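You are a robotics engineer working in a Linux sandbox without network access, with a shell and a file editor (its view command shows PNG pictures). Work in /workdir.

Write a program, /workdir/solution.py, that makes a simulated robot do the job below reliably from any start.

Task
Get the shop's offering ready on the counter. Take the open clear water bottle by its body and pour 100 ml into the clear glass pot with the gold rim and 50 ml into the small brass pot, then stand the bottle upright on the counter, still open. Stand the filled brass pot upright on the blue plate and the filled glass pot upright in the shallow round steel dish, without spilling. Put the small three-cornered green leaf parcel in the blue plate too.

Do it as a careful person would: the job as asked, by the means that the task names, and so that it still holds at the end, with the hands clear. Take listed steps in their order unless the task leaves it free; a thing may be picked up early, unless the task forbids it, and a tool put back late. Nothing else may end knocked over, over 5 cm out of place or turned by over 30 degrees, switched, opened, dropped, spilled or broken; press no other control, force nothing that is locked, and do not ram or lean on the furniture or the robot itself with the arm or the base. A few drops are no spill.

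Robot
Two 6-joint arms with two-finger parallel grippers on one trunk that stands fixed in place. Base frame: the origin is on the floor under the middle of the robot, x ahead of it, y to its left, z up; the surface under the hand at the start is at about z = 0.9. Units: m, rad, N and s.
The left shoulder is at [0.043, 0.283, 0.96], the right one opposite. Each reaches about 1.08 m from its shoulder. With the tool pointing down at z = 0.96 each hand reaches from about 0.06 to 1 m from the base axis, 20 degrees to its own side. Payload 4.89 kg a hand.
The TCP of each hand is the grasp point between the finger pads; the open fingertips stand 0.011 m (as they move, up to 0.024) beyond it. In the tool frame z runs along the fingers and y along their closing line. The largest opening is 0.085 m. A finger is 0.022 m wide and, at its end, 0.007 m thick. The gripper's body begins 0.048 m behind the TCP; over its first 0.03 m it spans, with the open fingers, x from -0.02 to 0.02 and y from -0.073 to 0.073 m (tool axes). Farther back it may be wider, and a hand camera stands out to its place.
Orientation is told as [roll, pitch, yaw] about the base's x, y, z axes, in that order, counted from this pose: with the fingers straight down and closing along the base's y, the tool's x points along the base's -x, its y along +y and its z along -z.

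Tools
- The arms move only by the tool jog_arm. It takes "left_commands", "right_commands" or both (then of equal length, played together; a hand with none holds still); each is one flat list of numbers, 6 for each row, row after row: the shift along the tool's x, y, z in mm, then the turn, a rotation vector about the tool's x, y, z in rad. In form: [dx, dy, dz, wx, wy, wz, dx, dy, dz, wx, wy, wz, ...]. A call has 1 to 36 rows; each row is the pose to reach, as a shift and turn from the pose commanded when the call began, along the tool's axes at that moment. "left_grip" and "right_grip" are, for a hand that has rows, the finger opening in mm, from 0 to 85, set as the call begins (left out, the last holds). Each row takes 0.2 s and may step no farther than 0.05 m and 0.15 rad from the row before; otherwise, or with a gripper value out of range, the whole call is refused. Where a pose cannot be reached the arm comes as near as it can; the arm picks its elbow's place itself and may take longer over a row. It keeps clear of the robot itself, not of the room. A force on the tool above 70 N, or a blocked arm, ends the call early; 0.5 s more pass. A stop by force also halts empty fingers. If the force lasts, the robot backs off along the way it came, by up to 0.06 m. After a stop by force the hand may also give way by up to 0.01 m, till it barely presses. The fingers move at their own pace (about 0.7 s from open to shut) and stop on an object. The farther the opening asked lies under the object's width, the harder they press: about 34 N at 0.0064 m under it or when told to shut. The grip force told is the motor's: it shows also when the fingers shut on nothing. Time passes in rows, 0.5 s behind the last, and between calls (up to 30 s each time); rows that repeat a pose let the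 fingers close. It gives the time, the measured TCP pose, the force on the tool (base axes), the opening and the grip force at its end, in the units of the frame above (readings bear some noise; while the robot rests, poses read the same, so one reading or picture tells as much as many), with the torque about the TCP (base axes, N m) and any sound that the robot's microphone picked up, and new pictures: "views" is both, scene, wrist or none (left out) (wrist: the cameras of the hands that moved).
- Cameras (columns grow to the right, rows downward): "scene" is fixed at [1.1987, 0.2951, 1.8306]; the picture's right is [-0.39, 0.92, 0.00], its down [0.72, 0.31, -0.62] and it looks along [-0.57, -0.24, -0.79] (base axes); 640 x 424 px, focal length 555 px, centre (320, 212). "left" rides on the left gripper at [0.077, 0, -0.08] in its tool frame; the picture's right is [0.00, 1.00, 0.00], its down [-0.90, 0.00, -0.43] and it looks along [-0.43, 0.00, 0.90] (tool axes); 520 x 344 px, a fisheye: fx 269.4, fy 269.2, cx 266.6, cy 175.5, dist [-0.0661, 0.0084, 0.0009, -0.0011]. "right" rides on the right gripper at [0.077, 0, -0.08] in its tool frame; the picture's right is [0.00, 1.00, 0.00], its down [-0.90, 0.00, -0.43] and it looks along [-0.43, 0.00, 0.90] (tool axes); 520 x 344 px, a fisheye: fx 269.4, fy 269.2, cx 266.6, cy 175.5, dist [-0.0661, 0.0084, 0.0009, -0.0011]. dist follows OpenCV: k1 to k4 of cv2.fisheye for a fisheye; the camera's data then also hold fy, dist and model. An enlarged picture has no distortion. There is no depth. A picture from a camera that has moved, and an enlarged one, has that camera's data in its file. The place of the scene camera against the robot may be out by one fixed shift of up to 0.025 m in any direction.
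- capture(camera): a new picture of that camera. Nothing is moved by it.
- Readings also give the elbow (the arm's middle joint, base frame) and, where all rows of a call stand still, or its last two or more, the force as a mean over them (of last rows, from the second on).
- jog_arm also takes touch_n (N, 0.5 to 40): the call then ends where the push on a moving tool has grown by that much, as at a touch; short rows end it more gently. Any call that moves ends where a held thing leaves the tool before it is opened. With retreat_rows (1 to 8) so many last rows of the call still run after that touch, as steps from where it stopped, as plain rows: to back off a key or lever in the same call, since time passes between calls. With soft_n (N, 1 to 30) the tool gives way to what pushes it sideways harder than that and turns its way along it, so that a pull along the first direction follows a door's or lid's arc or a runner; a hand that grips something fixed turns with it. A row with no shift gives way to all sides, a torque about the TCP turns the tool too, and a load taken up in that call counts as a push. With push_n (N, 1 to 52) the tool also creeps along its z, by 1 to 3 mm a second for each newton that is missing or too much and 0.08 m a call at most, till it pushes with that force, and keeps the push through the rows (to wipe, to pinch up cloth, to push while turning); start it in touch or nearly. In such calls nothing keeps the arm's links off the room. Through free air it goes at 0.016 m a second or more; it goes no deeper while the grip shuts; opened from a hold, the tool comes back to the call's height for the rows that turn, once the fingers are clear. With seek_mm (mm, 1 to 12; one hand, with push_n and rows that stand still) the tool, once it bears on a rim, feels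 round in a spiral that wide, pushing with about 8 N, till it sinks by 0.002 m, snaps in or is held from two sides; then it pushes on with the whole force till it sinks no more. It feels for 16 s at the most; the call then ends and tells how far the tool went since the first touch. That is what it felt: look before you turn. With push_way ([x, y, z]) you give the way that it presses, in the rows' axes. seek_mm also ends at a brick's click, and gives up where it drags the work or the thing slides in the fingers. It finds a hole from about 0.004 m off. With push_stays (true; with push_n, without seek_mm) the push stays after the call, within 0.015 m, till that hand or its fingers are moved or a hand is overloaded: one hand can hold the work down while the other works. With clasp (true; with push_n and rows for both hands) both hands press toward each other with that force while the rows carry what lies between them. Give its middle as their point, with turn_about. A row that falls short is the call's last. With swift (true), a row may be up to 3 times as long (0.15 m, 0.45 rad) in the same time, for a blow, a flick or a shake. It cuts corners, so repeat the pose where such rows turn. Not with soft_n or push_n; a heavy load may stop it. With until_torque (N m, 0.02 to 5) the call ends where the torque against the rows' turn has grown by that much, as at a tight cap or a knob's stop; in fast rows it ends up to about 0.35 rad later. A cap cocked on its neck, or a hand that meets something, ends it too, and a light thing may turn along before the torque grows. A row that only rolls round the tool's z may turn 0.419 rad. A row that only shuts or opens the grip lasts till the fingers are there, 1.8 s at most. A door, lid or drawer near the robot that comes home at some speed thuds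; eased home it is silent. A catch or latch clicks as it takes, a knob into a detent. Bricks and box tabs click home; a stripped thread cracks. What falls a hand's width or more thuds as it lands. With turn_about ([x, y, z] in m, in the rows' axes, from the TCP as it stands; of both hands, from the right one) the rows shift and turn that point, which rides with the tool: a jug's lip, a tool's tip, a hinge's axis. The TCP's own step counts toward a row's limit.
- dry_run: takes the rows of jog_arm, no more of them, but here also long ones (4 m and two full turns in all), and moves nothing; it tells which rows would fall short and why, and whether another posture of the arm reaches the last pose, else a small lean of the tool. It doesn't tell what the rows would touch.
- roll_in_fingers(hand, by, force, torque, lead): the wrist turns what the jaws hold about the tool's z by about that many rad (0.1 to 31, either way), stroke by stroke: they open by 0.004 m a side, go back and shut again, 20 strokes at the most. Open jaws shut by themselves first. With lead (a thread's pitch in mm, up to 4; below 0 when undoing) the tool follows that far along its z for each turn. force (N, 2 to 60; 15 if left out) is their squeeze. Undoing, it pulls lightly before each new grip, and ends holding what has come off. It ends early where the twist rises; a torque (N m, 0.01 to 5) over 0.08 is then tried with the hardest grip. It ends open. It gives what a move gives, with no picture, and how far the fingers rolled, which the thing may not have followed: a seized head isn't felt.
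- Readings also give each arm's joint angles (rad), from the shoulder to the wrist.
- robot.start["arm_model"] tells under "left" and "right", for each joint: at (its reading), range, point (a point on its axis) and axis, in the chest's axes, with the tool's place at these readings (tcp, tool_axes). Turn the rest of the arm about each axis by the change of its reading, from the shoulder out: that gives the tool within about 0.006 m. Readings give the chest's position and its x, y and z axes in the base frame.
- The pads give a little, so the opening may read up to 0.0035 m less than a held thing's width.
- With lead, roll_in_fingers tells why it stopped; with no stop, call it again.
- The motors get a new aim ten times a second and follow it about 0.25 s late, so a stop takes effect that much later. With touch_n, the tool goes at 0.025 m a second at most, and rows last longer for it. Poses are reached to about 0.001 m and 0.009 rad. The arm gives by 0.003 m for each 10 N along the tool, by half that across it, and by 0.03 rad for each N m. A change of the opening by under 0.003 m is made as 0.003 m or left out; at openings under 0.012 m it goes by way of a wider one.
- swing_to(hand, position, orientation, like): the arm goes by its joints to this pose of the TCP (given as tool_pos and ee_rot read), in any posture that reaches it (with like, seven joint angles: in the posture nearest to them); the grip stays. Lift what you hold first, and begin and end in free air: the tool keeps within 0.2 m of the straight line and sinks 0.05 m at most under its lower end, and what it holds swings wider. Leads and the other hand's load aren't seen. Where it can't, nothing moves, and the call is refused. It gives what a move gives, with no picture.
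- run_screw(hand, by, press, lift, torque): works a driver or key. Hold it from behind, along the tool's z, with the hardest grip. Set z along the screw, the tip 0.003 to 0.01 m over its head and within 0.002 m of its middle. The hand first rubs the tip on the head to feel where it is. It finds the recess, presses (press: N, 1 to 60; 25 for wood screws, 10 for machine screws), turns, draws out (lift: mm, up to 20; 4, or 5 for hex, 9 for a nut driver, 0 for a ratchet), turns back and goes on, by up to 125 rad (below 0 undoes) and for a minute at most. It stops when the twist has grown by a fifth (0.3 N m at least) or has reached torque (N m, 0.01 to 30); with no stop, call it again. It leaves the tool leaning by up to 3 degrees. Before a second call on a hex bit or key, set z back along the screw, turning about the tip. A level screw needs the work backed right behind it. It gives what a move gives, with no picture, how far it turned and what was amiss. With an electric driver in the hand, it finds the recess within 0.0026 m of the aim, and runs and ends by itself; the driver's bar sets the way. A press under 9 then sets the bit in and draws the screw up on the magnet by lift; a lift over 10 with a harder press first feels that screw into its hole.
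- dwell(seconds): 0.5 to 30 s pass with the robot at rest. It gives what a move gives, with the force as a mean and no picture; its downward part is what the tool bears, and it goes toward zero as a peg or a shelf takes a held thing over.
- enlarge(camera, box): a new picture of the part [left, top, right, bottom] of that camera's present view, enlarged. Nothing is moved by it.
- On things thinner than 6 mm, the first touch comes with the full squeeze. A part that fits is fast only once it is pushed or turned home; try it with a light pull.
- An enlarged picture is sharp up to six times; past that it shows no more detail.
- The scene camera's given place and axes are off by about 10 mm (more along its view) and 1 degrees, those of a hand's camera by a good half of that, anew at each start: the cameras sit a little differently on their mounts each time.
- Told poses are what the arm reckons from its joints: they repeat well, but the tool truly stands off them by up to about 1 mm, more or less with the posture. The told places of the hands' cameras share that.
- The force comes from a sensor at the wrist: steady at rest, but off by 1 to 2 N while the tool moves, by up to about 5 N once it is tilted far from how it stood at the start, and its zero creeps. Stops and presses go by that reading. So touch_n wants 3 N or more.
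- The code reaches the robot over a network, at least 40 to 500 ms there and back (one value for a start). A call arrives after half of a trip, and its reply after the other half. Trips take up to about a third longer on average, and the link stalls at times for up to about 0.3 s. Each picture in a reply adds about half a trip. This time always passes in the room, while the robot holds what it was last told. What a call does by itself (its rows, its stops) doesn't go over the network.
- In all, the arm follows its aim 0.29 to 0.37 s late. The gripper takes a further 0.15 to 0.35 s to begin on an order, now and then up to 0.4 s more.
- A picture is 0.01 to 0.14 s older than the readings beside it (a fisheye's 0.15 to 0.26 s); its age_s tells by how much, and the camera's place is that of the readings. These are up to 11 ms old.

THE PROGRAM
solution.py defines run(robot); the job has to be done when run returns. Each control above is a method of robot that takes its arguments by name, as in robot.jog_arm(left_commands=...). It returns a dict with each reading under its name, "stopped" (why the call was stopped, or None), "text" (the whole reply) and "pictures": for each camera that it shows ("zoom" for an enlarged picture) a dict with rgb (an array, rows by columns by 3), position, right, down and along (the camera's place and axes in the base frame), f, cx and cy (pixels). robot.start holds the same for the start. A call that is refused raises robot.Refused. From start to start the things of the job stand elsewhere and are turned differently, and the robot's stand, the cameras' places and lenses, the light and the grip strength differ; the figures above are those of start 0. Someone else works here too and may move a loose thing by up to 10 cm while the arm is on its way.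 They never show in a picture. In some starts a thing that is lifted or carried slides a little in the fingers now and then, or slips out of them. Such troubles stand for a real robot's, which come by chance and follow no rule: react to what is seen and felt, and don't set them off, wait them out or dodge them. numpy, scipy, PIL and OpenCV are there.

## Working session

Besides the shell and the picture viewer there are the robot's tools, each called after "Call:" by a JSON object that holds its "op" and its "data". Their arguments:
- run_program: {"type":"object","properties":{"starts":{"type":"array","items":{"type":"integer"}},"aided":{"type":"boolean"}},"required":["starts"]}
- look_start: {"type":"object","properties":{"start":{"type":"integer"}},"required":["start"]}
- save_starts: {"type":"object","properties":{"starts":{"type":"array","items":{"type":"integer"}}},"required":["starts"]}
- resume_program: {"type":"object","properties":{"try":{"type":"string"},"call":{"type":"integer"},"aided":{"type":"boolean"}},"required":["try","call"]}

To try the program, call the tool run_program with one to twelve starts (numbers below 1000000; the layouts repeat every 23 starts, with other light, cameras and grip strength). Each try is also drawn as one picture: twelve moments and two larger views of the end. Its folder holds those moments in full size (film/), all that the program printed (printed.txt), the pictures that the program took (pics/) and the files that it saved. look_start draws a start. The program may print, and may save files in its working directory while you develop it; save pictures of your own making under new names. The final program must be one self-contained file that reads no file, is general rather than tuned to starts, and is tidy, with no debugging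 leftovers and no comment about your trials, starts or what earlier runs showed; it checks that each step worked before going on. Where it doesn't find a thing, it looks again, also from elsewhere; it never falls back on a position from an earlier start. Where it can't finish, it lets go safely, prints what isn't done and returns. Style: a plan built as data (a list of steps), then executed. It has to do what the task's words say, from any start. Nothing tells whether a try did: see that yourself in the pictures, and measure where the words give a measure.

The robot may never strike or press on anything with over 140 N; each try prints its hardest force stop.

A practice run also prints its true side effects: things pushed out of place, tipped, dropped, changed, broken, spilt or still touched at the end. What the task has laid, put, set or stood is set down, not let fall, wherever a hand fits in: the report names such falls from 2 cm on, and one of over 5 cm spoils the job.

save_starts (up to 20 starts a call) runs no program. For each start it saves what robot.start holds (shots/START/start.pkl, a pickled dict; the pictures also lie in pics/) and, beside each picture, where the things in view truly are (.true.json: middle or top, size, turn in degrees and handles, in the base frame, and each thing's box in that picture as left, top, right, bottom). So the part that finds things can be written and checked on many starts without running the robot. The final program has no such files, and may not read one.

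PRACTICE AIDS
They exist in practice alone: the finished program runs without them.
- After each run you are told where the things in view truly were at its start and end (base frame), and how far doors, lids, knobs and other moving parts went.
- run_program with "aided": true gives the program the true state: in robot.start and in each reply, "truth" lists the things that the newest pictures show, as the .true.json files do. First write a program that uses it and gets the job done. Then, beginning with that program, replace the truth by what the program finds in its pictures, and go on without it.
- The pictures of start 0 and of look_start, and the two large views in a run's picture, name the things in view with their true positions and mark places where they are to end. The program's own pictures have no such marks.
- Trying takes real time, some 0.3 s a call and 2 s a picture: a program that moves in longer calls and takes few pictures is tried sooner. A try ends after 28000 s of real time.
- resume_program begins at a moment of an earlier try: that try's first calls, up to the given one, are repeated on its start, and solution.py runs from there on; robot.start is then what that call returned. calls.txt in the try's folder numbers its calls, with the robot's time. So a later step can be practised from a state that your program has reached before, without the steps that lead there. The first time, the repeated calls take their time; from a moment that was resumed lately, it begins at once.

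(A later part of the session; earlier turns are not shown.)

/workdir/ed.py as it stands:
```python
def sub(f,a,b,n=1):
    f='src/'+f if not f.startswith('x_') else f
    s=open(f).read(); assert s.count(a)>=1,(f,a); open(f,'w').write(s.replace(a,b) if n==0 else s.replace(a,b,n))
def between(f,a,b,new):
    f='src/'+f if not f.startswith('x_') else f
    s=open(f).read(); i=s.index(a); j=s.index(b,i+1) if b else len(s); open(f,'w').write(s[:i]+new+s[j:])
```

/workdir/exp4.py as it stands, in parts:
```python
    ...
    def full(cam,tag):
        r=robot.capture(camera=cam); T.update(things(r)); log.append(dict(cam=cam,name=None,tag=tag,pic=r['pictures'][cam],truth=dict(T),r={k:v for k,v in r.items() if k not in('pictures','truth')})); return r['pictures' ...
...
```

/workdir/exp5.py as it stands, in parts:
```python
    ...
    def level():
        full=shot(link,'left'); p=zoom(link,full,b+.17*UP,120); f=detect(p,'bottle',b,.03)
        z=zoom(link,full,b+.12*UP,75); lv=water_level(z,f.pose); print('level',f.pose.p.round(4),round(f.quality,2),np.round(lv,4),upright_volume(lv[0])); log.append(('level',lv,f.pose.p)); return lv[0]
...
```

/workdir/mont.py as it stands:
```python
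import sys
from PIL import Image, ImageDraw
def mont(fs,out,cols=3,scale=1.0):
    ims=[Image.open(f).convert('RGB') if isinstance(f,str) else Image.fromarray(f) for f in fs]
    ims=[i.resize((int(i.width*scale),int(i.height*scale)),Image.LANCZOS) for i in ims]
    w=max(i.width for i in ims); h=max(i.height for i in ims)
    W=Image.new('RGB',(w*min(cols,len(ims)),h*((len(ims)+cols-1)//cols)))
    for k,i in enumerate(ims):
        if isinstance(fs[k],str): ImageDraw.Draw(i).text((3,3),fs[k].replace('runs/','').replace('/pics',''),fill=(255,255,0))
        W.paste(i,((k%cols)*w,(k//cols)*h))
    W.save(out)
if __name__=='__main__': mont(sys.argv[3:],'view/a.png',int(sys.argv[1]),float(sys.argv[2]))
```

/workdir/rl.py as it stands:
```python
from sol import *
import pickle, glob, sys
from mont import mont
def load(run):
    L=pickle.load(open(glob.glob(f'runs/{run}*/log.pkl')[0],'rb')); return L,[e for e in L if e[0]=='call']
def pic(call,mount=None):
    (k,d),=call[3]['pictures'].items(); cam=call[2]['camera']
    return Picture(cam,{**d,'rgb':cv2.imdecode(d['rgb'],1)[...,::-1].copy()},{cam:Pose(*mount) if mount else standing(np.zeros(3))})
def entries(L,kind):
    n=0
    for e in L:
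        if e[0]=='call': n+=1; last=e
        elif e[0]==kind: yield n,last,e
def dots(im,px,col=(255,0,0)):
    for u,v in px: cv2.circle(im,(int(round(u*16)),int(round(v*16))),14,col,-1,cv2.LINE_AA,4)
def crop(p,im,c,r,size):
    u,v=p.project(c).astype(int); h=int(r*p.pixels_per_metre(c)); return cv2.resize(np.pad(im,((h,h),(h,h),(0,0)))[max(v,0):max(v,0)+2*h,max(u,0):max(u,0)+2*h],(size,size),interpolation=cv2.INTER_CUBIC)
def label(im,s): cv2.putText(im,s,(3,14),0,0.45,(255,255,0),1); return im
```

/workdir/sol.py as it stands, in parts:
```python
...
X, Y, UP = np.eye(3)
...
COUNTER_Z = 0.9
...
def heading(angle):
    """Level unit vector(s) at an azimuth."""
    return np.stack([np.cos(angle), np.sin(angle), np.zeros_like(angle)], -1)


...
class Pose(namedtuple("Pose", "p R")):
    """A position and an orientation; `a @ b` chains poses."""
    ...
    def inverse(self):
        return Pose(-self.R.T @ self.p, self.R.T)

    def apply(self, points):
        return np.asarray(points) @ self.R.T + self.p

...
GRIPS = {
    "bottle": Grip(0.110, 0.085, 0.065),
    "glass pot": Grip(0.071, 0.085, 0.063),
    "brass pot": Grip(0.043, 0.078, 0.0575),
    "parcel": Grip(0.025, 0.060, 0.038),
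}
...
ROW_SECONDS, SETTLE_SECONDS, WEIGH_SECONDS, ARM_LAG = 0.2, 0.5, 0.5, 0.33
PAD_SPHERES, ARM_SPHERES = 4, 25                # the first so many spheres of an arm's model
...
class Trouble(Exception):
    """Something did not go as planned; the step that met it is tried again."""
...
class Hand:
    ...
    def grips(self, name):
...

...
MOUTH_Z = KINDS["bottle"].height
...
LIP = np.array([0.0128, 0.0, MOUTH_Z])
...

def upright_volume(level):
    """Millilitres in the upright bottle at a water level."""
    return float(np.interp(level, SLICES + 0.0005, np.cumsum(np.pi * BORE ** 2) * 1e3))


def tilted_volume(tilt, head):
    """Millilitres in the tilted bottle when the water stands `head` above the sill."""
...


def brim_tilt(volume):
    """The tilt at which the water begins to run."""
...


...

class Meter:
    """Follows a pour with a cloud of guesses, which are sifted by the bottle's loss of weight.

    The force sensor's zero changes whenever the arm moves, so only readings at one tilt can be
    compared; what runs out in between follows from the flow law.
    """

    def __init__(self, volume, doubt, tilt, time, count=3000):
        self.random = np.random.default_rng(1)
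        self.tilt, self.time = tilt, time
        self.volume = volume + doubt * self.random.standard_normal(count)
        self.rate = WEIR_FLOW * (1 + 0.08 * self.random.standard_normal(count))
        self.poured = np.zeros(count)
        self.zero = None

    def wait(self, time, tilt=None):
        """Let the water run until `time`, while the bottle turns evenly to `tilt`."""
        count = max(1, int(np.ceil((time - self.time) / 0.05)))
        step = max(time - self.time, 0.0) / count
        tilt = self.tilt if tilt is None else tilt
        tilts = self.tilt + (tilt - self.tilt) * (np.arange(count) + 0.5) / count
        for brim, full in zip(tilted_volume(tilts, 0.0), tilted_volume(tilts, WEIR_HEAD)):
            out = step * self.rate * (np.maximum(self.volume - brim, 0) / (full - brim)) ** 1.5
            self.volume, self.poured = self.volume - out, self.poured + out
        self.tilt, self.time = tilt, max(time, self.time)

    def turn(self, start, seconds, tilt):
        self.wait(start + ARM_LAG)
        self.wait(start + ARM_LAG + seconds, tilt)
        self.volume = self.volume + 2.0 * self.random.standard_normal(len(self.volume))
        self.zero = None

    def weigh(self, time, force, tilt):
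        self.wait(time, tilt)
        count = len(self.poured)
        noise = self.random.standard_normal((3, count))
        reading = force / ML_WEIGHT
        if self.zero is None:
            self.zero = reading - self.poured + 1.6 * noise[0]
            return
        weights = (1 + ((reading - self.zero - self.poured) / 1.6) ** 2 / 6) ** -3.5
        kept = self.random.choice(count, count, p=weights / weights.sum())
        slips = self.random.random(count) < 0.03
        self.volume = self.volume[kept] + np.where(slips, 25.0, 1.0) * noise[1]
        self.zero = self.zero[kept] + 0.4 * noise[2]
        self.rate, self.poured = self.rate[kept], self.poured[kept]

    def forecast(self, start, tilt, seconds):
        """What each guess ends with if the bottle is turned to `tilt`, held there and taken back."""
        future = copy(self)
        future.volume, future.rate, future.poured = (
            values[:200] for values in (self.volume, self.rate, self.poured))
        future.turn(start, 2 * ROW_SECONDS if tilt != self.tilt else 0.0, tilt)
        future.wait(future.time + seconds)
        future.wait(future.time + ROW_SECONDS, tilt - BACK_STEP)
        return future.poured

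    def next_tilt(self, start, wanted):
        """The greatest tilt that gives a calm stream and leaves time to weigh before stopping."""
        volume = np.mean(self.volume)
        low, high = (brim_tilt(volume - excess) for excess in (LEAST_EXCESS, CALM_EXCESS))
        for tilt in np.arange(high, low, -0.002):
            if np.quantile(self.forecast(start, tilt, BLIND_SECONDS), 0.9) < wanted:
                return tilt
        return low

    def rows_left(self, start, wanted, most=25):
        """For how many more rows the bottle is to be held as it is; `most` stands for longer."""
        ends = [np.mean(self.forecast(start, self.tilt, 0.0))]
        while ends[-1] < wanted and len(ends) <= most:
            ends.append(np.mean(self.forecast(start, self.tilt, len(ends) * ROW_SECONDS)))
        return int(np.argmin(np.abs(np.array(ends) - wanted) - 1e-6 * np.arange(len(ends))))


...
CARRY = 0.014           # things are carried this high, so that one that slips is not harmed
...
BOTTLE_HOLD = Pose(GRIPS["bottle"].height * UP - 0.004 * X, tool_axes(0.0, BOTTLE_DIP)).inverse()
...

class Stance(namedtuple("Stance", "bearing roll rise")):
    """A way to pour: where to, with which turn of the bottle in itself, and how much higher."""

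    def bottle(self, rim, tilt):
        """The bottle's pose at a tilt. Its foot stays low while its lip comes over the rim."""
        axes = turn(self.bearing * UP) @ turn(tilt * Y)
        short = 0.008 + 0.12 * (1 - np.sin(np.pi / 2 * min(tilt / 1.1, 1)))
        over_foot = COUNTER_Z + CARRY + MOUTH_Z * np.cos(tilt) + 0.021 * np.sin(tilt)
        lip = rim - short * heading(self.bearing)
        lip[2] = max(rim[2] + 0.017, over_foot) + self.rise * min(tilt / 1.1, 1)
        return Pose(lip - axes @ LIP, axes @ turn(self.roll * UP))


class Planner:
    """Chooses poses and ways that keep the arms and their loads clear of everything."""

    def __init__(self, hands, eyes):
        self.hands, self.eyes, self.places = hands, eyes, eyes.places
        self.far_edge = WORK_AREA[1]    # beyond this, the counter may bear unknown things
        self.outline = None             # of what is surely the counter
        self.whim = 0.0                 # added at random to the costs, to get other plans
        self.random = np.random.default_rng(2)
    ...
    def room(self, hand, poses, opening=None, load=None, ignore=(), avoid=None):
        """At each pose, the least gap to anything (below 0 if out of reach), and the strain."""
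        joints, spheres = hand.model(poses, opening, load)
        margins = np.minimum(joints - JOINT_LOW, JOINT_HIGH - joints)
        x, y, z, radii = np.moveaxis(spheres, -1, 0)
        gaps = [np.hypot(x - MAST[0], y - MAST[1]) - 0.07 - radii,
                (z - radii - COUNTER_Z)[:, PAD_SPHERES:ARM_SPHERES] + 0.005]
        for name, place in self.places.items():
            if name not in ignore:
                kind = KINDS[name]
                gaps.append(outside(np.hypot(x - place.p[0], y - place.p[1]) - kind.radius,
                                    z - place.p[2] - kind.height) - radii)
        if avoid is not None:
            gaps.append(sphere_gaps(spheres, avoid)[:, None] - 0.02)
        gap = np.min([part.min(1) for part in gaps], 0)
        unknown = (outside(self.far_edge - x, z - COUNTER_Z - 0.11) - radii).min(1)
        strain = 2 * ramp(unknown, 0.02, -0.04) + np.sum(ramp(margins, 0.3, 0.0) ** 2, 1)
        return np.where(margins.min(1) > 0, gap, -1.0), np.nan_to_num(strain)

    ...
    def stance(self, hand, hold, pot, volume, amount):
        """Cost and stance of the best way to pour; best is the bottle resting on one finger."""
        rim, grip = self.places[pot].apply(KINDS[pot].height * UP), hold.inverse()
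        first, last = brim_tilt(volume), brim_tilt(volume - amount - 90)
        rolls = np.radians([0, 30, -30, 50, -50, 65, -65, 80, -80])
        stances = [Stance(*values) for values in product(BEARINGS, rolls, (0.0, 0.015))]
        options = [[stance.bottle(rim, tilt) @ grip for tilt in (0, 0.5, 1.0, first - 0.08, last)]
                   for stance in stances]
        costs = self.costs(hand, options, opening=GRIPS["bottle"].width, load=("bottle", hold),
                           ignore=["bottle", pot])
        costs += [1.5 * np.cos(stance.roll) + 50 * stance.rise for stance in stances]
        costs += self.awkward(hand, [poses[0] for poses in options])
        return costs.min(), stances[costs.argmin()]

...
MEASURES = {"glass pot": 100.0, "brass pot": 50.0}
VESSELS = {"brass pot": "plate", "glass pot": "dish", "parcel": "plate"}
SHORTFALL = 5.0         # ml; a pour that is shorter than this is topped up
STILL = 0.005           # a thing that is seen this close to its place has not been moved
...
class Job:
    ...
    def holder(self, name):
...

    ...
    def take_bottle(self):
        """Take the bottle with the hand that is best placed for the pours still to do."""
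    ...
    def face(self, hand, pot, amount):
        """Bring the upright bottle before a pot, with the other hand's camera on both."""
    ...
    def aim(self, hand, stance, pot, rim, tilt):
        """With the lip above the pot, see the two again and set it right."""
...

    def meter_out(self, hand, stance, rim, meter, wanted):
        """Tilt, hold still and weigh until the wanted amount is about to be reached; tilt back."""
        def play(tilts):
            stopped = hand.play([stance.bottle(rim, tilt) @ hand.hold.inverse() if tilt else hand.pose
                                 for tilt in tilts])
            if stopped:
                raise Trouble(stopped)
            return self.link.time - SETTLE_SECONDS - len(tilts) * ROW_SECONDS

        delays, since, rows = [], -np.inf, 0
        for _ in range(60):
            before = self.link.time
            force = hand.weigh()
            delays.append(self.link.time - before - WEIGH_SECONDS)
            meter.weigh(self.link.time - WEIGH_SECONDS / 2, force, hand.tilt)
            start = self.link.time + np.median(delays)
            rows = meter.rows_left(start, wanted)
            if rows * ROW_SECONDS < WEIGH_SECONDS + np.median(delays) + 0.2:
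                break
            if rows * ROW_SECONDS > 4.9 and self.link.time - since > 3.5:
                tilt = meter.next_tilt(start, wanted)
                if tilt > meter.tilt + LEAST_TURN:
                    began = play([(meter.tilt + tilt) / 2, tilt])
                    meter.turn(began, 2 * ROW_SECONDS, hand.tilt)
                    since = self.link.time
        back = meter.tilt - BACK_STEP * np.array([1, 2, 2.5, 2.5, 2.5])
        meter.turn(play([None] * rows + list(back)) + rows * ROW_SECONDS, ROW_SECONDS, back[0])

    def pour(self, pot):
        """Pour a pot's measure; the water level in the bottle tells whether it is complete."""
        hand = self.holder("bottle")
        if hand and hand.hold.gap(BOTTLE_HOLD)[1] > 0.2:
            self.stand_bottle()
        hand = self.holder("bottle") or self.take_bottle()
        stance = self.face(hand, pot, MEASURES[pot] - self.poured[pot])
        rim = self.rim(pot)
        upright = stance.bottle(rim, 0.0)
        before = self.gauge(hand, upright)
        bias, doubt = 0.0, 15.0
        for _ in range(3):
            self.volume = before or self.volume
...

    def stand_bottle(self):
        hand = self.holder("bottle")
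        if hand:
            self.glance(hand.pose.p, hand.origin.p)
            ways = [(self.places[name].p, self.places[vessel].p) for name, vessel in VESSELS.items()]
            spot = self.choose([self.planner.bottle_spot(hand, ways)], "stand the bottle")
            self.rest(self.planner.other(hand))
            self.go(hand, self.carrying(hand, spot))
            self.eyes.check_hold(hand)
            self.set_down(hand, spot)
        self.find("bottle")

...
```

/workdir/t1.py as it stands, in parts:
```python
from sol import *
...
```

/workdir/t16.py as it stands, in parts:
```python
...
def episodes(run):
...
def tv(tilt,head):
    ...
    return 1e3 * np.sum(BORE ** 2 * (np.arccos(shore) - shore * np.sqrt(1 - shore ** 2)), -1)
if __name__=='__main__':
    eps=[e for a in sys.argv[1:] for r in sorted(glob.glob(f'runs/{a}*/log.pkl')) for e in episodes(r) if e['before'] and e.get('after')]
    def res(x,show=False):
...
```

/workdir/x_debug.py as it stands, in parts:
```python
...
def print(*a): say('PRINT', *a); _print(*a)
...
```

View /workdir/view/a.png

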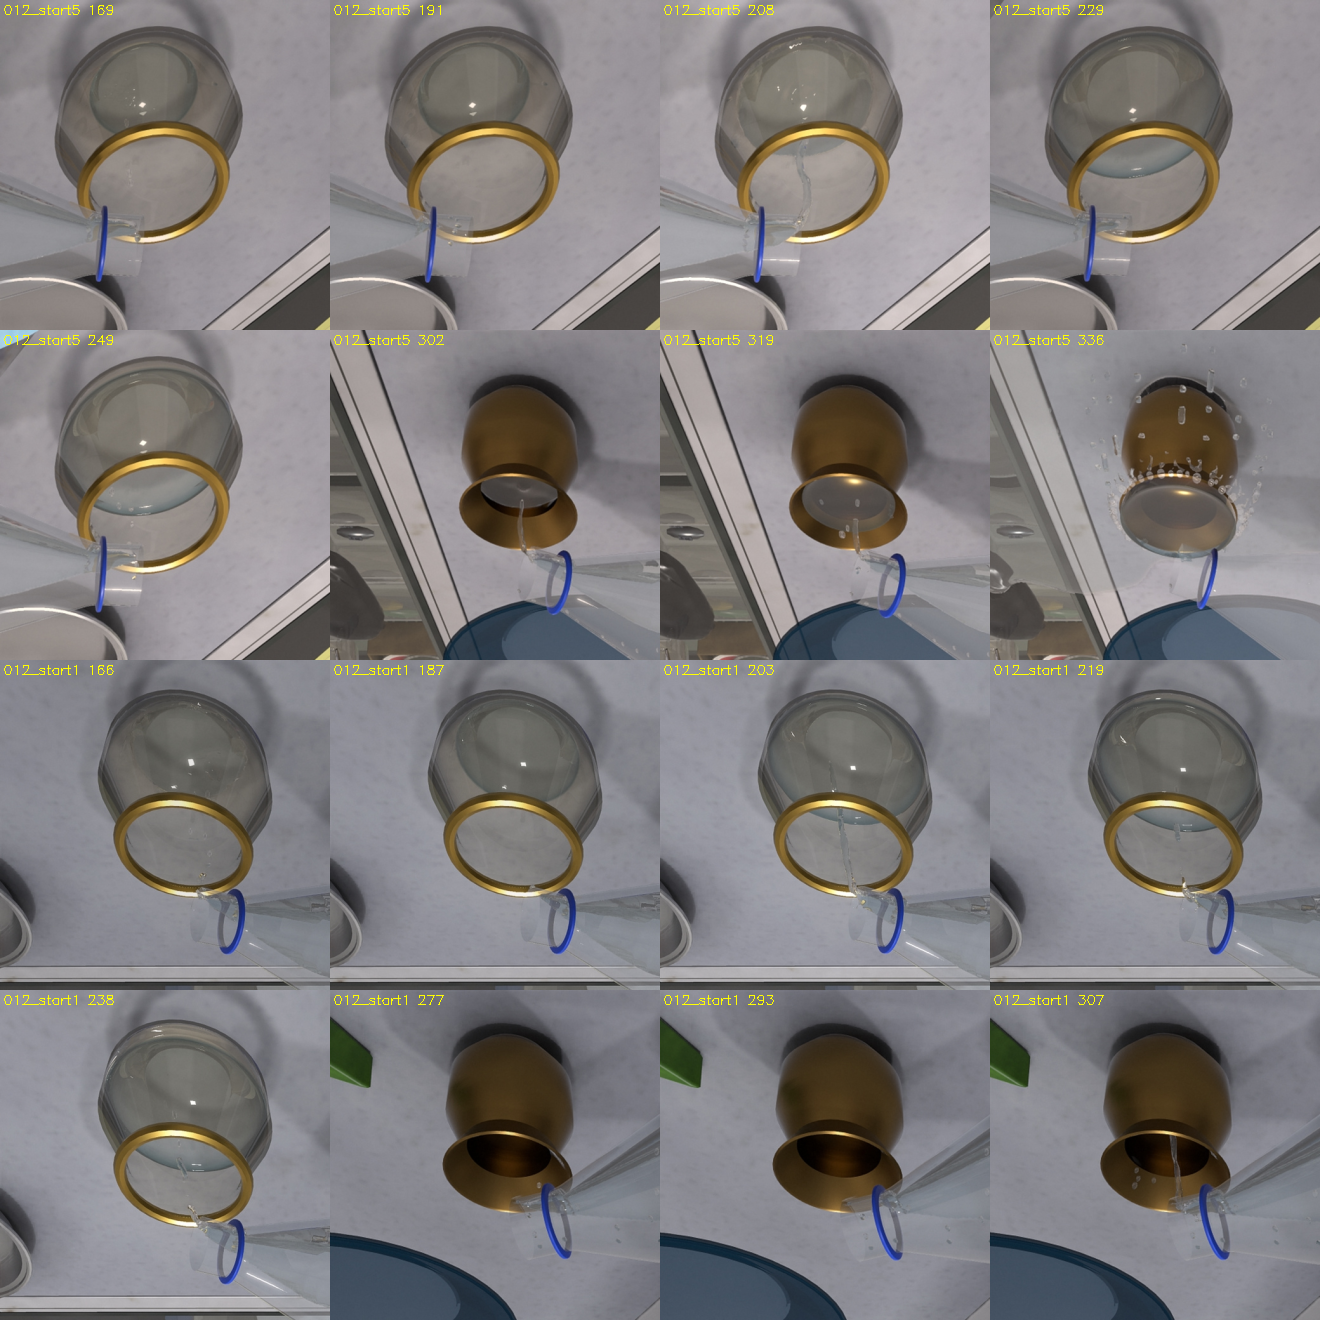

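```bash
cd /workdir
cat > t18.py <<'E'
from rl import *
for r in sorted(glob.glob('runs/012*/log.pkl')):
    L=pickle.load(open(r,'rb')); N=np.array([e[1] for e in L if e[0]=='noise']); f=N[:,:,0]*102
    d=f-f[:,4:].mean(1,keepdims=True)
    print(r,'dt',np.diff(N[0,:,1]).mean().round(2),'offsets',f.mean(1).std().round(1),'rms vs late',np.sqrt((d**2).mean(0)).round(1),'structure',[np.sqrt(((f[:,k:]-f[:,:-k])**2).mean()).round(1) for k in (1,2,3,5,7)])
E
python3 t18.py; python3 - <<'E'
s=open('t16.py').read()
s=s.replace("if e['before'] and e.get('after')]","if e['before'] and e.get('after') and not (e['run']=='012_start5' and e['before']<300)]")
open('t16.py','w').write(s)
E
python3 t16.py 010 011 012
```

```text
runs/012_start1/log.pkl dt 1.11 offsets 19.9 rms vs late [3.1 2.  1.6 2.2 0.9 1.5 0.9 1. ] structure [np.float64(2.1), np.float64(2.3), np.float64(2.4), np.float64(2.6), np.float64(3.2)]
runs/012_start2/log.pkl dt 1.31 offsets 60.0 rms vs late [3.1 2.7 2.7 1.6 1.4 0.9 0.8 1.4] structure [np.float64(1.6), np.float64(2.1), np.float64(2.4), np.float64(3.1), np.float64(3.3)]
runs/012_start4/log.pkl dt 1.24 offsets 27.6 rms vs late [2.8 2.3 1.8 1.2 2.2 1.2 1.1 1.4] structure [np.float64(1.9), np.float64(2.4), np.float64(2.8), np.float64(3.0), np.float64(3.2)]
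runs/012_start5/log.pkl dt 1.53 offsets 34.3 rms vs late [3.8 2.8 3.1 1.6 1.5 0.6 0.6 2.1] structure [np.float64(1.6), np.float64(1.9), np.float64(2.6), np.float64(3.8), np.float64(5.8)]
rate,power,lag,scale [11.177  1.366  0.39   1.009] offset -18.4 16.0
010_start23 V 567 off -9 model 91.0 level 92.3 rms 0.8
010_start23 V 476 off -16 model 2.7 level 3.2 rms 1.6
010_start23 V 467 off -17 model 55.1 level 56.6 rms 1.7
011_start0 V 450 off -19 model 98.2 level 98.5 rms 1.2
011_start0 V 354 off -32 model 48.5 level 51.1 rms 2.0
011_start3 V 557 off -10 model 94.3 level 93.7 rms 1.1
011_start3 V 464 off 6 model 10.7 level 10.7 rms 0.0
011_start3 V 453 off -9 model 42.2 level 40.6 rms 1.0
011_start3 V 413 off -4 model 9.9 level 9.9 rms 0.0
011_start46 V 556 off -3 model 82.4 level 77.9 rms 2.3
011_start46 V 479 off -13 model 9.2 level 7.3 rms 2.4
011_start46 V 472 off -43 model 0.0 level 4.8 rms 1.5
011_start46 V 466 off -2 model 51.8 level 52.0 rms 0.8
011_start69 V 478 off -23 model 95.0 level 95.2 rms 0.8
011_start69 V 378 off -17 model 45.2 level 44.5 rms 0.6
012_start1 V 515 off -21 model 14.6 level 15.8 rms 2.9
012_start1 V 499 off -31 model 0.0 level 1.7 rms 2.0
012_start1 V 498 off -3 model 27.3 level 27.3 rms 0.0
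012_start1 V 471 off -9 model 7.1 level 7.1 rms 0.0
012_start1 V 463 off -21 model 25.3 level 24.7 rms 1.6
012_start1 V 437 off -25 model 9.5 level 9.7 rms 0.6
012_start1 V 427 off -29 model 0.4 level -1.3 rms 2.0
012_start1 V 429 off -18 model 9.7 level 9.7 rms 0.0
012_start2 V 523 off -30 model 8.7 level 9.5 rms 0.9
012_start2 V 514 off -16 model 9.2 level 9.1 rms 1.1
012_start2 V 505 off -10 model 28.2 level 28.2 rms 0.0
012_start2 V 477 off -8 model 15.2 level 15.2 rms 0.0
012_start2 V 462 off -14 model 39.9 level 39.7 rms 0.7
012_start2 V 425 off -34 model 8.5 level 9.8 rms 1.1
012_start2 V 416 off -20 model 4.1 level 5.8 rms 2.2
012_start2 V 410 off -27 model 7.3 level 7.3 rms 0.0
012_start4 V 562 off -26 model 12.2 level 12.2 rms 0.1
012_start4 V 550 off -32 model 0.0 level 0.4 rms 1.3
012_start4 V 550 off -14 model 27.0 level 27.0 rms 0.0
012_start4 V 523 off -19 model 5.3 level 5.3 rms 0.0
012_start4 V 518 off -17 model 32.7 level 33.0 rms 0.3
012_start4 V 483 off -28 model 2.7 level 3.2 rms 0.8
012_start4 V 480 off -31 model 0.0 level 3.1 rms 1.0
012_start4 V 477 off -16 model 8.4 level 8.4 rms 0.0
012_start5 V 421 off -35 model 4.6 level 6.5 rms 1.8
012_start5 V 414 off -33 model 0.0 level 1.6 rms 3.2
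012_start5 V 413 off -20 model 25.0 level 25.0 rms 0.0
012_start5 V 388 off -29 model 7.0 level 7.0 rms 0.0
012_start5 V 381 off -53 model 11.2 level 18.9 rms 2.7
012_start5 V 363 off 56 model 72.7 level 70.1 rms 1.7
```

```bash
cd /workdir; cat > t19.py <<'E'
from t16 import *
def prep(ep):
    ev=ep['ev']; al=np.array([e[3] for e in ev]); ep['ag']=ag=np.linspace(al.min()-.01,al.max()+.01,30); ep['b']=tv(ag,0.); ep['f']=tv(ag,.005)
def sim(ep,off,rate,power,lag,lagb,dt=.05):
    ev=ep['ev']; T=[ev[0][1]-1]; A=[ev[0][3]]
    for k,e in enumerate(ev):
        if e[0]=='turn':
            fin=k+1==len(ev); nxt=e[3] if fin else ev[k+1][3]; l=lagb if fin else lag
            T+=[e[1]+l,e[1]+l+e[2]]; A+=[A[-1],nxt]
    ts=np.unique(np.r_[np.arange(T[0],T[-1],.1),np.concatenate([np.linspace(a,b,12) for a,b in zip(T[1::2],T[2::2])])]); a=np.interp((ts[1:]+ts[:-1])/2,T,A)
    brim=np.interp(a,ep['ag'],ep['b']); full=np.interp(a,ep['ag'],ep['f']); V=ep['before']+off; out=[V]
    for b,f,d in zip(brim.tolist(),full.tolist(),np.diff(ts).tolist()):
        V-=d*rate*(max(V-b,0)/(f-b))**power; out.append(V)
    p=out[0]-np.array(out); res=[]; seg=[]
    for e in ev[1:]+[('turn',)]:
        if e[0]=='weigh': seg.append((e[1],e[2]/.00981-np.interp(e[1],ts,p)))
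        elif seg:
            t,y=np.array(seg).T; seg=[]
            if len(t)>1:
                K=1.1**2*np.eye(len(t))+1.2*np.minimum.outer(t-t[0],t-t[0]); D=np.diff(np.eye(len(t)),axis=0)
                res+=list(np.linalg.solve(np.linalg.cholesky(D@K@D.T),D@y))
    return np.array(res),p[-1]
def getall(args):
    eps=[e for a in args for r in sorted(glob.glob(f'runs/{a}*/log.pkl')) for e in episodes(r) if e['before'] and e.get('after') and not (e['run']=='012_start5' and e['before']<370)]
    for e in eps: prep(e)
    return eps
if __name__=='__main__':
    eps=getall(sys.argv[1:]); runs=sorted({e['run'] for e in eps}); n=len(eps)
    def offs(x): return [x[5]+x[6]*(e['before']-480)/100+x[7+runs.index(e['run'])]+x[7+len(runs)+k] for k,e in enumerate(eps)]
    def res(x,show=False):
        o=[]
        for ep,off in zip(eps,offs(x)):
            r,p=sim(ep,off,*x[:4]); d=(ep['before']-ep['after'])*x[4]; o+=list(r)+[(p-d)/1.7]
            if show: print(ep['run'],'V',round(ep['before']),'off',round(off),'model',round(p,1),'level',round(d,1),'chi',np.sqrt(np.mean(r**2)).round(1) if len(r) else '')
        return np.r_[o,(x[4]-1)/.03,x[7:7+len(runs)]/8,x[7+len(runs):]/4]
    x0=np.r_[11,1.5,.35,.35,1,-10,0,np.zeros(len(runs)+n)]
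    r=least_squares(res,x0,loss='soft_l1',f_scale=2,x_scale=np.r_[1,.1,.1,.1,.02,[5]*(len(x0)-5)],max_nfev=25)
    print('rate,power,lag,lagback,scale,off,slope',r.x[:7].round(3),'+-',np.sqrt(np.diag(np.linalg.inv(r.jac.T@r.jac)))[:7].round(2),'runs',r.x[7:7+len(runs)].round(),'jitter',r.x[7+len(runs):].std().round(1),'cost',r.cost,len(r.fun)); res(r.x,True)
E
time python3 t19.py 010 011 012
```

```text
rate,power,lag,lagback,scale,off,slope [ 10.235   1.855   0.776   1.596   0.995 -13.961   2.644] +- [1.72 0.32 0.22 0.58 0.03 6.5  2.26] runs [ 2. -2.  7.  8. -1. -1. -1. -3. -9.] jitter 2.7 cost 90.33404568360378 222
010_start23 V 567 off -8 model 90.3 level 91.0 chi 0.6
010_start23 V 476 off -12 model 3.2 level 3.1 chi 0.9
010_start23 V 467 off -14 model 55.8 level 55.8 chi 1.0
011_start0 V 450 off -14 model 96.1 level 97.1 chi 1.0
011_start0 V 354 off -22 model 50.6 level 50.4 chi 1.2
011_start3 V 557 off -7 model 92.9 level 92.4 chi 1.0
011_start3 V 464 off -3 model 7.7 level 10.6 chi 
011_start3 V 453 off -9 model 41.3 level 40.0 chi 1.0
011_start3 V 413 off -7 model 9.0 level 9.7 chi 
011_start46 V 556 off -5 model 78.3 level 76.9 chi 2.0
011_start46 V 479 off -8 model 8.1 level 7.2 chi 1.6
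011_start46 V 472 off -4 model 3.7 level 4.7 chi 1.0
011_start46 V 466 off -4 model 50.9 level 51.3 chi 0.6
011_start69 V 478 off -19 model 94.2 level 93.9 chi 0.7
011_start69 V 378 off -15 model 43.7 level 43.9 chi 0.5
012_start1 V 515 off -13 model 15.1 level 15.5 chi 2.7
012_start1 V 499 off -15 model 1.8 level 1.6 chi 1.6
012_start1 V 498 off -16 model 27.2 level 26.9 chi 
012_start1 V 471 off -13 model 5.1 level 7.0 chi 
012_start1 V 463 off -16 model 24.8 level 24.3 chi 1.4
012_start1 V 437 off -17 model 9.9 level 9.6 chi 0.5
012_start1 V 427 off -18 model 1.6 level -1.3 chi 1.9
012_start1 V 429 off -17 model 9.6 level 9.6 chi 
012_start2 V 523 off -19 model 10.6 level 9.4 chi 0.9
012_start2 V 514 off -11 model 8.2 level 9.0 chi 0.9
012_start2 V 505 off -15 model 28.1 level 27.8 chi 
012_start2 V 477 off -11 model 13.3 level 15.0 chi 
012_start2 V 462 off -10 model 38.5 level 39.1 chi 0.6
012_start2 V 425 off -21 model 10.8 level 9.7 chi 0.9
012_start2 V 416 off -14 model 3.9 level 5.7 chi 2.1
012_start2 V 410 off -19 model 8.4 level 7.2 chi 
012_start4 V 562 off -18 model 13.0 level 12.1 chi 0.1
012_start4 V 550 off -15 model 0.6 level 0.4 chi 0.6
012_start4 V 550 off -19 model 28.0 level 26.7 chi 
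012_start4 V 523 off -15 model 4.9 level 5.2 chi 
012_start4 V 518 off -13 model 31.8 level 32.5 chi 0.3
012_start4 V 483 off -19 model 4.0 level 3.2 chi 0.7
012_start4 V 480 off -15 model 1.3 level 3.1 chi 0.8
012_start4 V 477 off -15 model 7.3 level 8.3 chi 
012_start5 V 421 off -25 model 5.9 level 6.4 chi 1.5
012_start5 V 414 off -25 model 0.0 level 1.6 chi 1.5
012_start5 V 413 off -22 model 23.7 level 24.6 chi 
012_start5 V 388 off -24 model 6.4 level 6.9 chi 
012_start5 V 381 off -32 model 18.7 level 18.6 chi 2.4
real	0m11.962s
user	0m13.043s
sys	0m0.123s
```

```bash
cd /workdir; cat t9.py; python3 - <<'E'
from t19 import *
eps=getall(['010','011','012']); runs=sorted({e['run'] for e in eps}); n=len(eps)
for fix in ({2:.35,1:2.0},{2:.35,1:1.5},{2:.6,1:2.0},{2:.35,3:.35},{2:.35,3:.9,1:2}):
    def full(x):
        x=x.copy(); x[4]=1; x[6]=0
        for k,v in fix.items(): x[k]=v
        return x
    def res(x):
        x=full(x); o=[]
        for k,ep in enumerate(eps):
            r,p=sim(ep,x[5]+x[7+runs.index(ep['run'])]+x[7+len(runs)+k],*x[:4]); o+=list(r)+[(p-ep['before']+ep['after'])/1.7]
        return np.r_[o,x[7:7+len(runs)]/8,x[7+len(runs):]/4]
    x0=np.r_[11,1.8,.35,1,1,-10,0,np.zeros(len(runs)+n)]
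    r=least_squares(res,x0,loss='soft_l1',f_scale=2,x_scale=np.r_[1,.1,.1,.1,.02,[5]*(len(x0)-5)],max_nfev=25)
    print(fix,full(r.x)[:6].round(2),round(r.cost,1),r.x[7:7+len(runs)].std().round(1),r.x[7+len(runs):].std().round(1))
E
```

```text
from t1 import *
import json,time
class FakeRobot:
    class Refused(Exception): pass
    def __init__(s,st): s.start=st
    def dry_run(s,**k): return {'text':'every row is in reach'}
def setup(k):
    st=pickle.load(open(f'shots/{k}/start.pkl','rb')); link=Link(FakeRobot(st)); hands={s:Hand(link,s) for s in SIDES}; eyes=Eyes(link,hands); pl=Planner(hands,eyes)
    t=json.load(open(glob.glob(f'shots/{k}/pics/*scene.true.json')[0])); t=t['things'] if isinstance(t,dict) else t
    for x in t:
        if x['name'] in N: eyes.places[N[x['name']]]=standing(x['centre'][:2]+[.9],np.radians(x['yaw']) if 'parcel' in x['name'] else 0)
        if x['name']=='counter top': eyes.places['cap']=standing([x['top'][0]-.053,x['top'][1]-.1,.9])
    pl.far_edge=max(p.p[0] for p in eyes.places.values())+.04
    return link,hands,eyes,pl
if __name__=='__main__':
  for k in range(23):
    link,hands,eyes,pl=setup(k); t0=time.time(); o=f'{k:2}'
    for s,h in hands.items():
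        c,b=pl.bottle_grasp(h); o+=f' | {s[0]} g{c:5.1f} {np.degrees(wrapped(b)):4.0f}'
        for pot,V,a in(('glass pot',600,100),('brass pot',500,50)):
            c,st=pl.stance(h,BOTTLE_HOLD,pot,V,a); o+=f' {pot[0]}{c:5.1f} {np.degrees(wrapped(st.bearing)):4.0f},{np.degrees(st.roll):3.0f},{st.rise*1e3:2.0f}'
    print(o,round(time.time()-t0,1))
{2: 0.35, 1: 2.0} [ 11.25   2.     0.35   0.66   1.   -12.45] 94.4 5.3 2.8
{2: 0.35, 1: 1.5} [ 12.69   1.5    0.35   0.7    1.   -21.36] 94.1 5.7 2.9
{2: 0.6, 1: 2.0} [ 10.75   2.     0.6    1.17   1.   -12.6 ] 91.5 5.3 2.8
{2: 0.35, 3: 0.35} [ 13.24   1.75   0.35   0.35   1.   -17.42] 94.7 5.5 2.9
{2: 0.35, 3: 0.9, 1: 2} [ 10.62   2.     0.35   0.9    1.   -12.13] 94.7 5.3 2.8
```

```bash
cd /workdir; python3 - <<'E'
from ed import *
between('e_water.py','SILL = ','def upright_volume','''SILL = 0.0008                           # water begins to run when it stands so far above the lip
WEIR_HEAD, WEIR_FLOW = 0.005, 11.2      # ml/s at this head; the flow goes with the head's square
RUN_ON = 0.3                            # seconds for which the stream outlasts its head
ML_WEIGHT = 0.00981
WEIGH_ERROR, LEVEL_ERROR = 1.2, 2.0     # ml
LEAST_EXCESS, CALM_EXCESS = 24.0, 72.0  # ml above the sill, for a thin and for a full stream
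BLIND_SECONDS = 3.5                     # from a tilt to the earliest stop that rests on weighing
LEAST_TURN = 0.007                      # rad; the joints do not follow less
BACK_STEP = 0.11                        # rad in a row, when the bottle is taken back


''')
between('e_water.py','class Meter',None,'''class Meter:
    """Follows a pour with a cloud of guesses, which are sifted by the bottle's weight and level.

    The force sensor's zero creeps, and jumps whenever the arm moves, so only readings at one tilt
    can be compared; what runs out in between follows from the flow law.
    """

    def __init__(self, volume, count=4000):
        self.random = np.random.default_rng(1)
        self.tilt, self.time = 0.0, 0.0
        self.volume = volume + 9.0 * self.random.standard_t(4, count)
        self.rate = WEIR_FLOW * (1 + 0.06 * self.random.standard_normal(count))
        self.poured = np.zeros(count)
        self.zero, self.weighed = None, None

    def noise(self, size):
        return size * self.random.standard_normal(len(self.poured))

    def sift(self, misses):
        """Keep the guesses by how well they explain a reading; misses are in standard errors."""
        weights = (1 + misses ** 2 / 6) ** -3.5
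        kept = self.random.choice(len(weights), len(weights), p=weights / weights.sum())
        self.volume, self.rate, self.poured = self.volume[kept], self.rate[kept], self.poured[kept]
        return kept

    def begin(self, time, tilt):
        """The bottle has come to a tilt at which nothing runs yet."""
        self.time, self.tilt, self.zero = time, tilt, None
        self.volume = self.volume + self.noise(3.0)

    def wait(self, time, tilt):
        """Let the water run until `time`, while the bottle turns evenly to `tilt`."""
        count = max(1, int(np.ceil((time - self.time) / 0.05)))
        step = max(time - self.time, 0.0) / count
        tilts = self.tilt + (tilt - self.tilt) * (np.arange(count) + 0.5) / count
        for brim, full in zip(tilted_volume(tilts, 0.0), tilted_volume(tilts, WEIR_HEAD)):
            out = step * self.rate * np.clip((self.volume - brim) / (full - brim), 0, 3) ** 2
            self.volume, self.poured = self.volume - out, self.poured + out
        self.tilt, self.time = tilt, max(time, self.time)

    def turn(self, start, tilt):
        """The bottle is turned in two rows that begin at `start`."""
        self.wait(start + ARM_LAG, self.tilt)
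        self.wait(start + ARM_LAG + 2 * ROW_SECONDS, tilt)
        self.zero = None

    def stop(self, start):
        """The bottle is taken back in rows that begin at `start`."""
        self.wait(start + ARM_LAG + RUN_ON, self.tilt)
        self.wait(self.time + ROW_SECONDS, self.tilt - BACK_STEP)

    def weigh(self, time, tilt, force):
        self.wait(time, tilt)
        reading = force / ML_WEIGHT
        if self.zero is None:
            self.zero = reading - self.poured + self.noise(WEIGH_ERROR)
        else:
            zero = self.zero + self.noise(1.1 * np.sqrt(time - self.weighed))
            self.zero = zero[self.sift((reading - zero - self.poured) / WEIGH_ERROR)]
        slid = self.random.random(len(self.poured)) < 0.02
        self.volume = self.volume + self.noise(np.where(slid, 20.0, 0.7))
        self.weighed = time

    def gauge(self, poured):
        """Take in what the fall of the water level tells."""
        self.poured = self.poured + self.noise(1.0)
        self.sift((poured - self.poured) / LEVEL_ERROR)
        gap = poured - np.mean(self.poured)
        self.poured = self.poured + gap - np.clip(gap, -LEVEL_ERROR, LEVEL_ERROR)

    def forecast(self, start, seconds, tilt=None):
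        """What some guesses end with if the bottle, first turned to `tilt`, is held so long."""
        future = copy(self)
        future.volume, future.rate, future.poured = (
            values[:300] for values in (self.volume, self.rate, self.poured))
        if tilt:
            future.turn(start, tilt)
        future.stop(start + seconds)
        return future.poured

    def next_tilt(self, start, wanted):
        """The greatest tilt that gives a calm stream and leaves time to weigh before stopping."""
        volume = np.mean(self.volume)
        low, high = (brim_tilt(volume - excess) for excess in (LEAST_EXCESS, CALM_EXCESS))
        for tilt in np.arange(high, low, -0.002):
            if np.quantile(self.forecast(start, BLIND_SECONDS, tilt), 0.9) < wanted:
                return tilt
        return low

    def seconds_left(self, start, wanted, most=5.0):
        """For how long the bottle is yet to be held as it is. Too much cannot be taken back."""
        for seconds in np.arange(0.0, most, ROW_SECONDS):
            if np.quantile(self.forecast(start, seconds + ROW_SECONDS / 2), 0.7) > wanted:
                return seconds
        return most
''')
between('h_job.py','    def meter_out','    def stand_bottle','''    def meter_out(self, hand, stance, rim, meter, wanted):
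        """Tilt, hold still and weigh until the wanted amount is about to be reached; tilt back."""
        def play(still, tilts):
            poses = [stance.bottle(rim, tilt) @ hand.hold.inverse() for tilt in tilts]
            stopped = hand.play([hand.pose] * still + poses)
            if stopped:
                raise Trouble(stopped)
            return self.link.time - SETTLE_SECONDS - len(tilts) * ROW_SECONDS

        hand.weigh()
        meter.begin(self.link.time, hand.tilt)
        delays, turned, left = [], -np.inf, np.inf
        for _ in range(60):
            if delays and left >= 5.0 and self.link.time - turned > 3.5:
                tilt = meter.next_tilt(self.link.time + np.median(delays), wanted)
                if tilt > meter.tilt + LEAST_TURN:
                    meter.turn(play(0, [(meter.tilt + tilt) / 2, tilt]), hand.tilt)
                    turned = self.link.time
            if self.link.time > turned:
                before, force = self.link.time, hand.weigh()
                delays.append(self.link.time - before - WEIGH_SECONDS)
                meter.weigh(self.link.time - WEIGH_SECONDS / 2, hand.tilt, force)
            else:
                turned -= 0.01
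            left = meter.seconds_left(self.link.time + np.median(delays), wanted)
            if left < WEIGH_SECONDS + np.median(delays) + 0.3:
                break
        back = meter.tilt - BACK_STEP * np.array([1, 2, 2.5, 2.5, 2.5])
        meter.stop(play(round(min(left, 2.0) / ROW_SECONDS), back))

    def pour(self, pot):
        """Pour a pot's measure; the water level in the bottle tells whether it is complete."""
        hand = self.holder("bottle")
        if hand and hand.hold.gap(BOTTLE_HOLD)[1] > 0.2:
            self.stand_bottle()
        hand = self.holder("bottle") or self.take_bottle()
        earlier, rim = self.poured[pot], None
        wanted = MEASURES[pot] - earlier
        stance = self.face(hand, pot, wanted)
        rim = self.rim(pot)
        upright = stance.bottle(rim, 0.0)
        before = self.gauge(hand, upright)
        full = before or self.volume
        meter = Meter(full)
        for _ in range(4):
            ready = brim_tilt(np.mean(meter.volume)) - 0.06
            try:
                self.tilt(hand, stance, rim, ready)
                self.aim(hand, stance, pot, rim, ready)
                self.meter_out(hand, stance, rim, meter, wanted)
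            finally:
                self.poured[pot] = earlier + np.mean(meter.poured)
                self.volume = full - np.mean(meter.poured)
                if hand.grips("bottle"):
                    self.tilt(hand, stance, rim, 0.0)
            after = self.gauge(hand, upright)
            if before and after:
                meter.gauge(before - after)
            self.poured[pot] = earlier + np.mean(meter.poured)
            self.volume = full - np.mean(meter.poured)
            if self.poured[pot] > MEASURES[pot] - SHORTFALL:
                return
        raise Trouble(f"the {pot} holds only {self.poured[pot]:.0f} ml")

''')
sub('h_job.py','earlier, rim = self.poured[pot], None','earlier = self.poured[pot]')
sub('h_job.py','SHORTFALL = 5.0 ','SHORTFALL = 3.5 ')
between('g_planner.py','class Stance','class Planner','''class Stance(namedtuple("Stance", "bearing roll rise")):
    """A way to pour: where to, with which turn of the bottle in itself, and how much higher."""

    def bottle(self, rim, tilt):
        """The bottle's pose at a tilt. It stays low while its lip comes over the rim."""
        axes = turn(self.bearing * UP) @ turn(tilt * Y)
        short = 0.008 + 0.12 * (1 - np.sin(np.pi / 2 * min(tilt / 1.1, 1)))
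        over_foot = CARRY + MOUTH_Z * np.cos(tilt) + 0.021 * np.sin(tilt)
        over_finger = (0.009 + (MOUTH_Z - GRIPS["bottle"].height - 0.018) * np.cos(tilt)
                       + (0.074 * abs(np.sin(self.roll)) - LIP[0]) * np.sin(tilt))
        lip = rim - short * heading(self.bearing)
        lip[2] = max(rim[2] + 0.017, COUNTER_Z + max(over_foot, over_finger))
        lip[2] += self.rise * min(tilt / 1.1, 1)
        return Pose(lip - axes @ LIP, axes @ turn(self.roll * UP))


''')
sub('g_planner.py','''"""Cost and stance of the best way to pour; best is the bottle resting on one finger."""''','''"""Cost and stance of the best way to pour.

        Best is the bottle lying on one finger, where its weight cannot turn it between the pads.
        """''')
sub('g_planner.py','np.radians([0, 30, -30, 50, -50, 65, -65, 80, -80])','np.radians([90, -90, 82, -82, 70, -70])')
sub('g_planner.py','rolls, (0.0, 0.015))]','rolls, (0.0, 0.008, 0.018))]')
sub('g_planner.py','1.5 * np.cos(stance.roll) + 50 * stance.rise','15 * np.cos(stance.roll) + 80 * stance.rise')
sub('g_planner.py','''(z - radii - COUNTER_Z)[:, PAD_SPHERES:ARM_SPHERES] + 0.005]''','''2 * (z - radii - COUNTER_Z)[:, PAD_SPHERES:ARM_SPHERES] + 0.005]''')
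E
sh build.sh; python3 t9.py; python3 -c "
from sol import *
for rim in (.969,.96):
  for t in (0,30,60,70,76,80,83,86,88):
    b=Stance(0,np.pi/2,0).bottle(np.array([0,0,rim]),np.radians(t)); tl=b@BOTTLE_HOLD.inverse()
    low=min(tl.apply([x,y,z])[2] for x in(-.02,.02) for y in (-.074,.074) for z in(-.048,-.078)); print(t,(b.apply(LIP)-[0,0,rim]).round(3),round(low-.9,3),end=' | ')
  print()
"
```

```text
 0 | l g  0.7  -30 g  2.1  -30,-90, 0 b  3.4   15, 90, 0 | r g  0.8   45 g  1.5    0, 90, 0 b  3.7   30, 90, 0 0.9
 1 | l g  0.7  -45 g  1.5  -60,-90, 0 b  1.8  -15, 90, 0 | r g  0.8    0 g  0.7    0, 90, 0 b  1.7   30, 90, 0 0.9
 2 | l g  0.7  -15 g  1.6  -60,-90, 0 b  3.5  -15,-90, 8 | r g  0.7   30 g  0.8    0, 90, 0 b  3.5   30, 90, 0 0.9
 3 | l g  0.7  -45 g  6.2   30,-70, 0 b  1.0  -15,-90, 0 | r g  0.7    0 g  1.0    0, 90, 0 b  1.2   45, 90, 0 1.1
 4 | l g  0.7  -45 g  1.7  -45,-90, 0 b  1.9    0, 90, 0 | r g  0.7   30 g  1.0    0, 90, 0 b  2.0   30, 90, 0 1.3
 5 | l g  0.7  -45 g  2.0  -30, 90, 0 b  3.1  -15,-90, 0 | r g  0.7   15 g  1.2   15, 90, 0 b  7.2  -45, 70, 0 1.3
 6 | l g  0.8  -45 g  2.8  -30,-90, 0 b  5.8   45,-70, 0 | r g  0.7   30 g  1.3   15, 90, 0 b  2.7   30,-90, 0 1.1
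 7 | l g  0.7  -45 g  1.5  -45,-90, 0 b  2.0    0, 90, 0 | r g  0.7   30 g  1.8    0,-90, 0 b  7.0   45,-70, 0 0.9
 8 | l g  0.7  -30 g  1.5  -45,-90, 0 b  3.4  -15,-90, 0 | r g  0.7   15 g  0.6    0, 90, 0 b  3.7   45, 90, 0 0.9
 9 | l g  0.8  -45 g  6.8   15,-70, 0 b  1.5  -15,-90, 0 | r g  0.8   30 g  1.4   15, 90, 0 b  1.3   30, 90, 0 0.9
10 | l g  0.8  -60 g  3.0  -30,-90, 0 b  2.2  -30, 90, 0 | r g  0.7   30 g  1.8    0,-90, 0 b  1.0   30, 90, 0 1.0
11 | l g  0.8  -30 g  6.0   15,-70, 0 b  5.9   45,-70, 0 | r g  0.7   15 g  0.9  -15, 90, 0 b  1.4   30, 90, 0 1.0
12 | l g  0.7  -30 g  1.7  -60,-90, 0 b  1.0  -15,-90, 0 | r g  0.7    0 g  0.7    0, 90, 0 b  1.6   45, 90, 0 1.0
13 | l g  0.8  -15 g  2.0  -45,-90, 0 b  0.8    0,-90, 0 | r g  0.7   15 g  0.9    0, 90, 0 b  1.6   45, 90, 0 1.0
14 | l g  0.8  -45 g  6.3   30,-70, 0 b  5.8   45,-70, 0 | r g  0.7   15 g  2.0  -15,-90, 0 b  1.6   30, 90, 0 1.0
15 | l g  0.7  -45 g  2.5  -45, 90, 0 b  1.9  -15, 90, 0 | r g  0.7    0 g  1.7    0, 90, 0 b  1.9   30,-90, 0 0.7
16 | l g  0.7  -15 g  1.6  -45,-90, 0 b  5.8  -75, 70, 0 | r g  0.7   30 g  1.8    0, 90, 0 b  4.8   30, 90, 0 0.7
17 | l g  0.7  -45 g  1.6  -45,-90, 0 b  1.8    0, 90, 0 | r g  0.7   30 g  1.0    0, 90, 0 b  1.8   45, 90, 0 0.7
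18 | l g  2.0  -90 g  5.2  -30,-82, 8 b  1.1  -30,-90, 0 | r g  1.7  105 g  0.7    0, 90, 0 b  1.9   30,-90, 0 0.7
19 | l g  0.7  -30 g  4.1  -30,-90,18 b  1.9  -15,-90, 0 | r g  0.9   60 g  4.8   45, 90, 0 b  7.0   15, 70, 0 0.7
20 | l g  0.7    0 g  4.4  -30, 82, 0 b  5.0  -15,-90,18 | r g  0.7   45 g  1.9   15,-90, 0 b  6.4   15, 70, 0 0.7
21 | l g  0.7  -60 g  7.5   15,-70, 0 b  1.9  -30, 90, 0 | r g  1.0    0 g  1.1   15, 90, 0 b  1.7   15, 90, 0 0.6
22 | l g  0.8  -30 g  6.1   30,-70, 0 b  5.5   15, 82, 0 | r g  0.7   30 g  1.9    0,-90, 0 b  3.9   45, 90, 0 1.0
0 [-0.141  0.013  0.228] 0.123 | 30 [-0.057  0.013  0.207] 0.089 | 60 [-0.015  0.013  0.116] 0.034 | 70 [-0.012  0.013  0.074] 0.014 | 76 [-0.011  0.013  0.049] 0.005 | 80 [-0.01   0.013  0.04 ] 0.006 | 83 [-0.01   0.013  0.032] 0.007 | 86 [-0.009  0.013  0.03 ] 0.013 | 88 [-0.008  0.013  0.03 ] 0.019 | 
0 [-0.141  0.013  0.237] 0.123 | 30 [-0.057  0.013  0.216] 0.089 | 60 [-0.015  0.013  0.125] 0.034 | 70 [-0.012  0.013  0.083] 0.014 | 76 [-0.011  0.013  0.058] 0.005 | 80 [-0.01   0.013  0.049] 0.006 | 83 [-0.01   0.013  0.041] 0.007 | 86 [-0.009  0.013  0.034] 0.008 | 88 [-0.008  0.013  0.03 ] 0.01 | 
```

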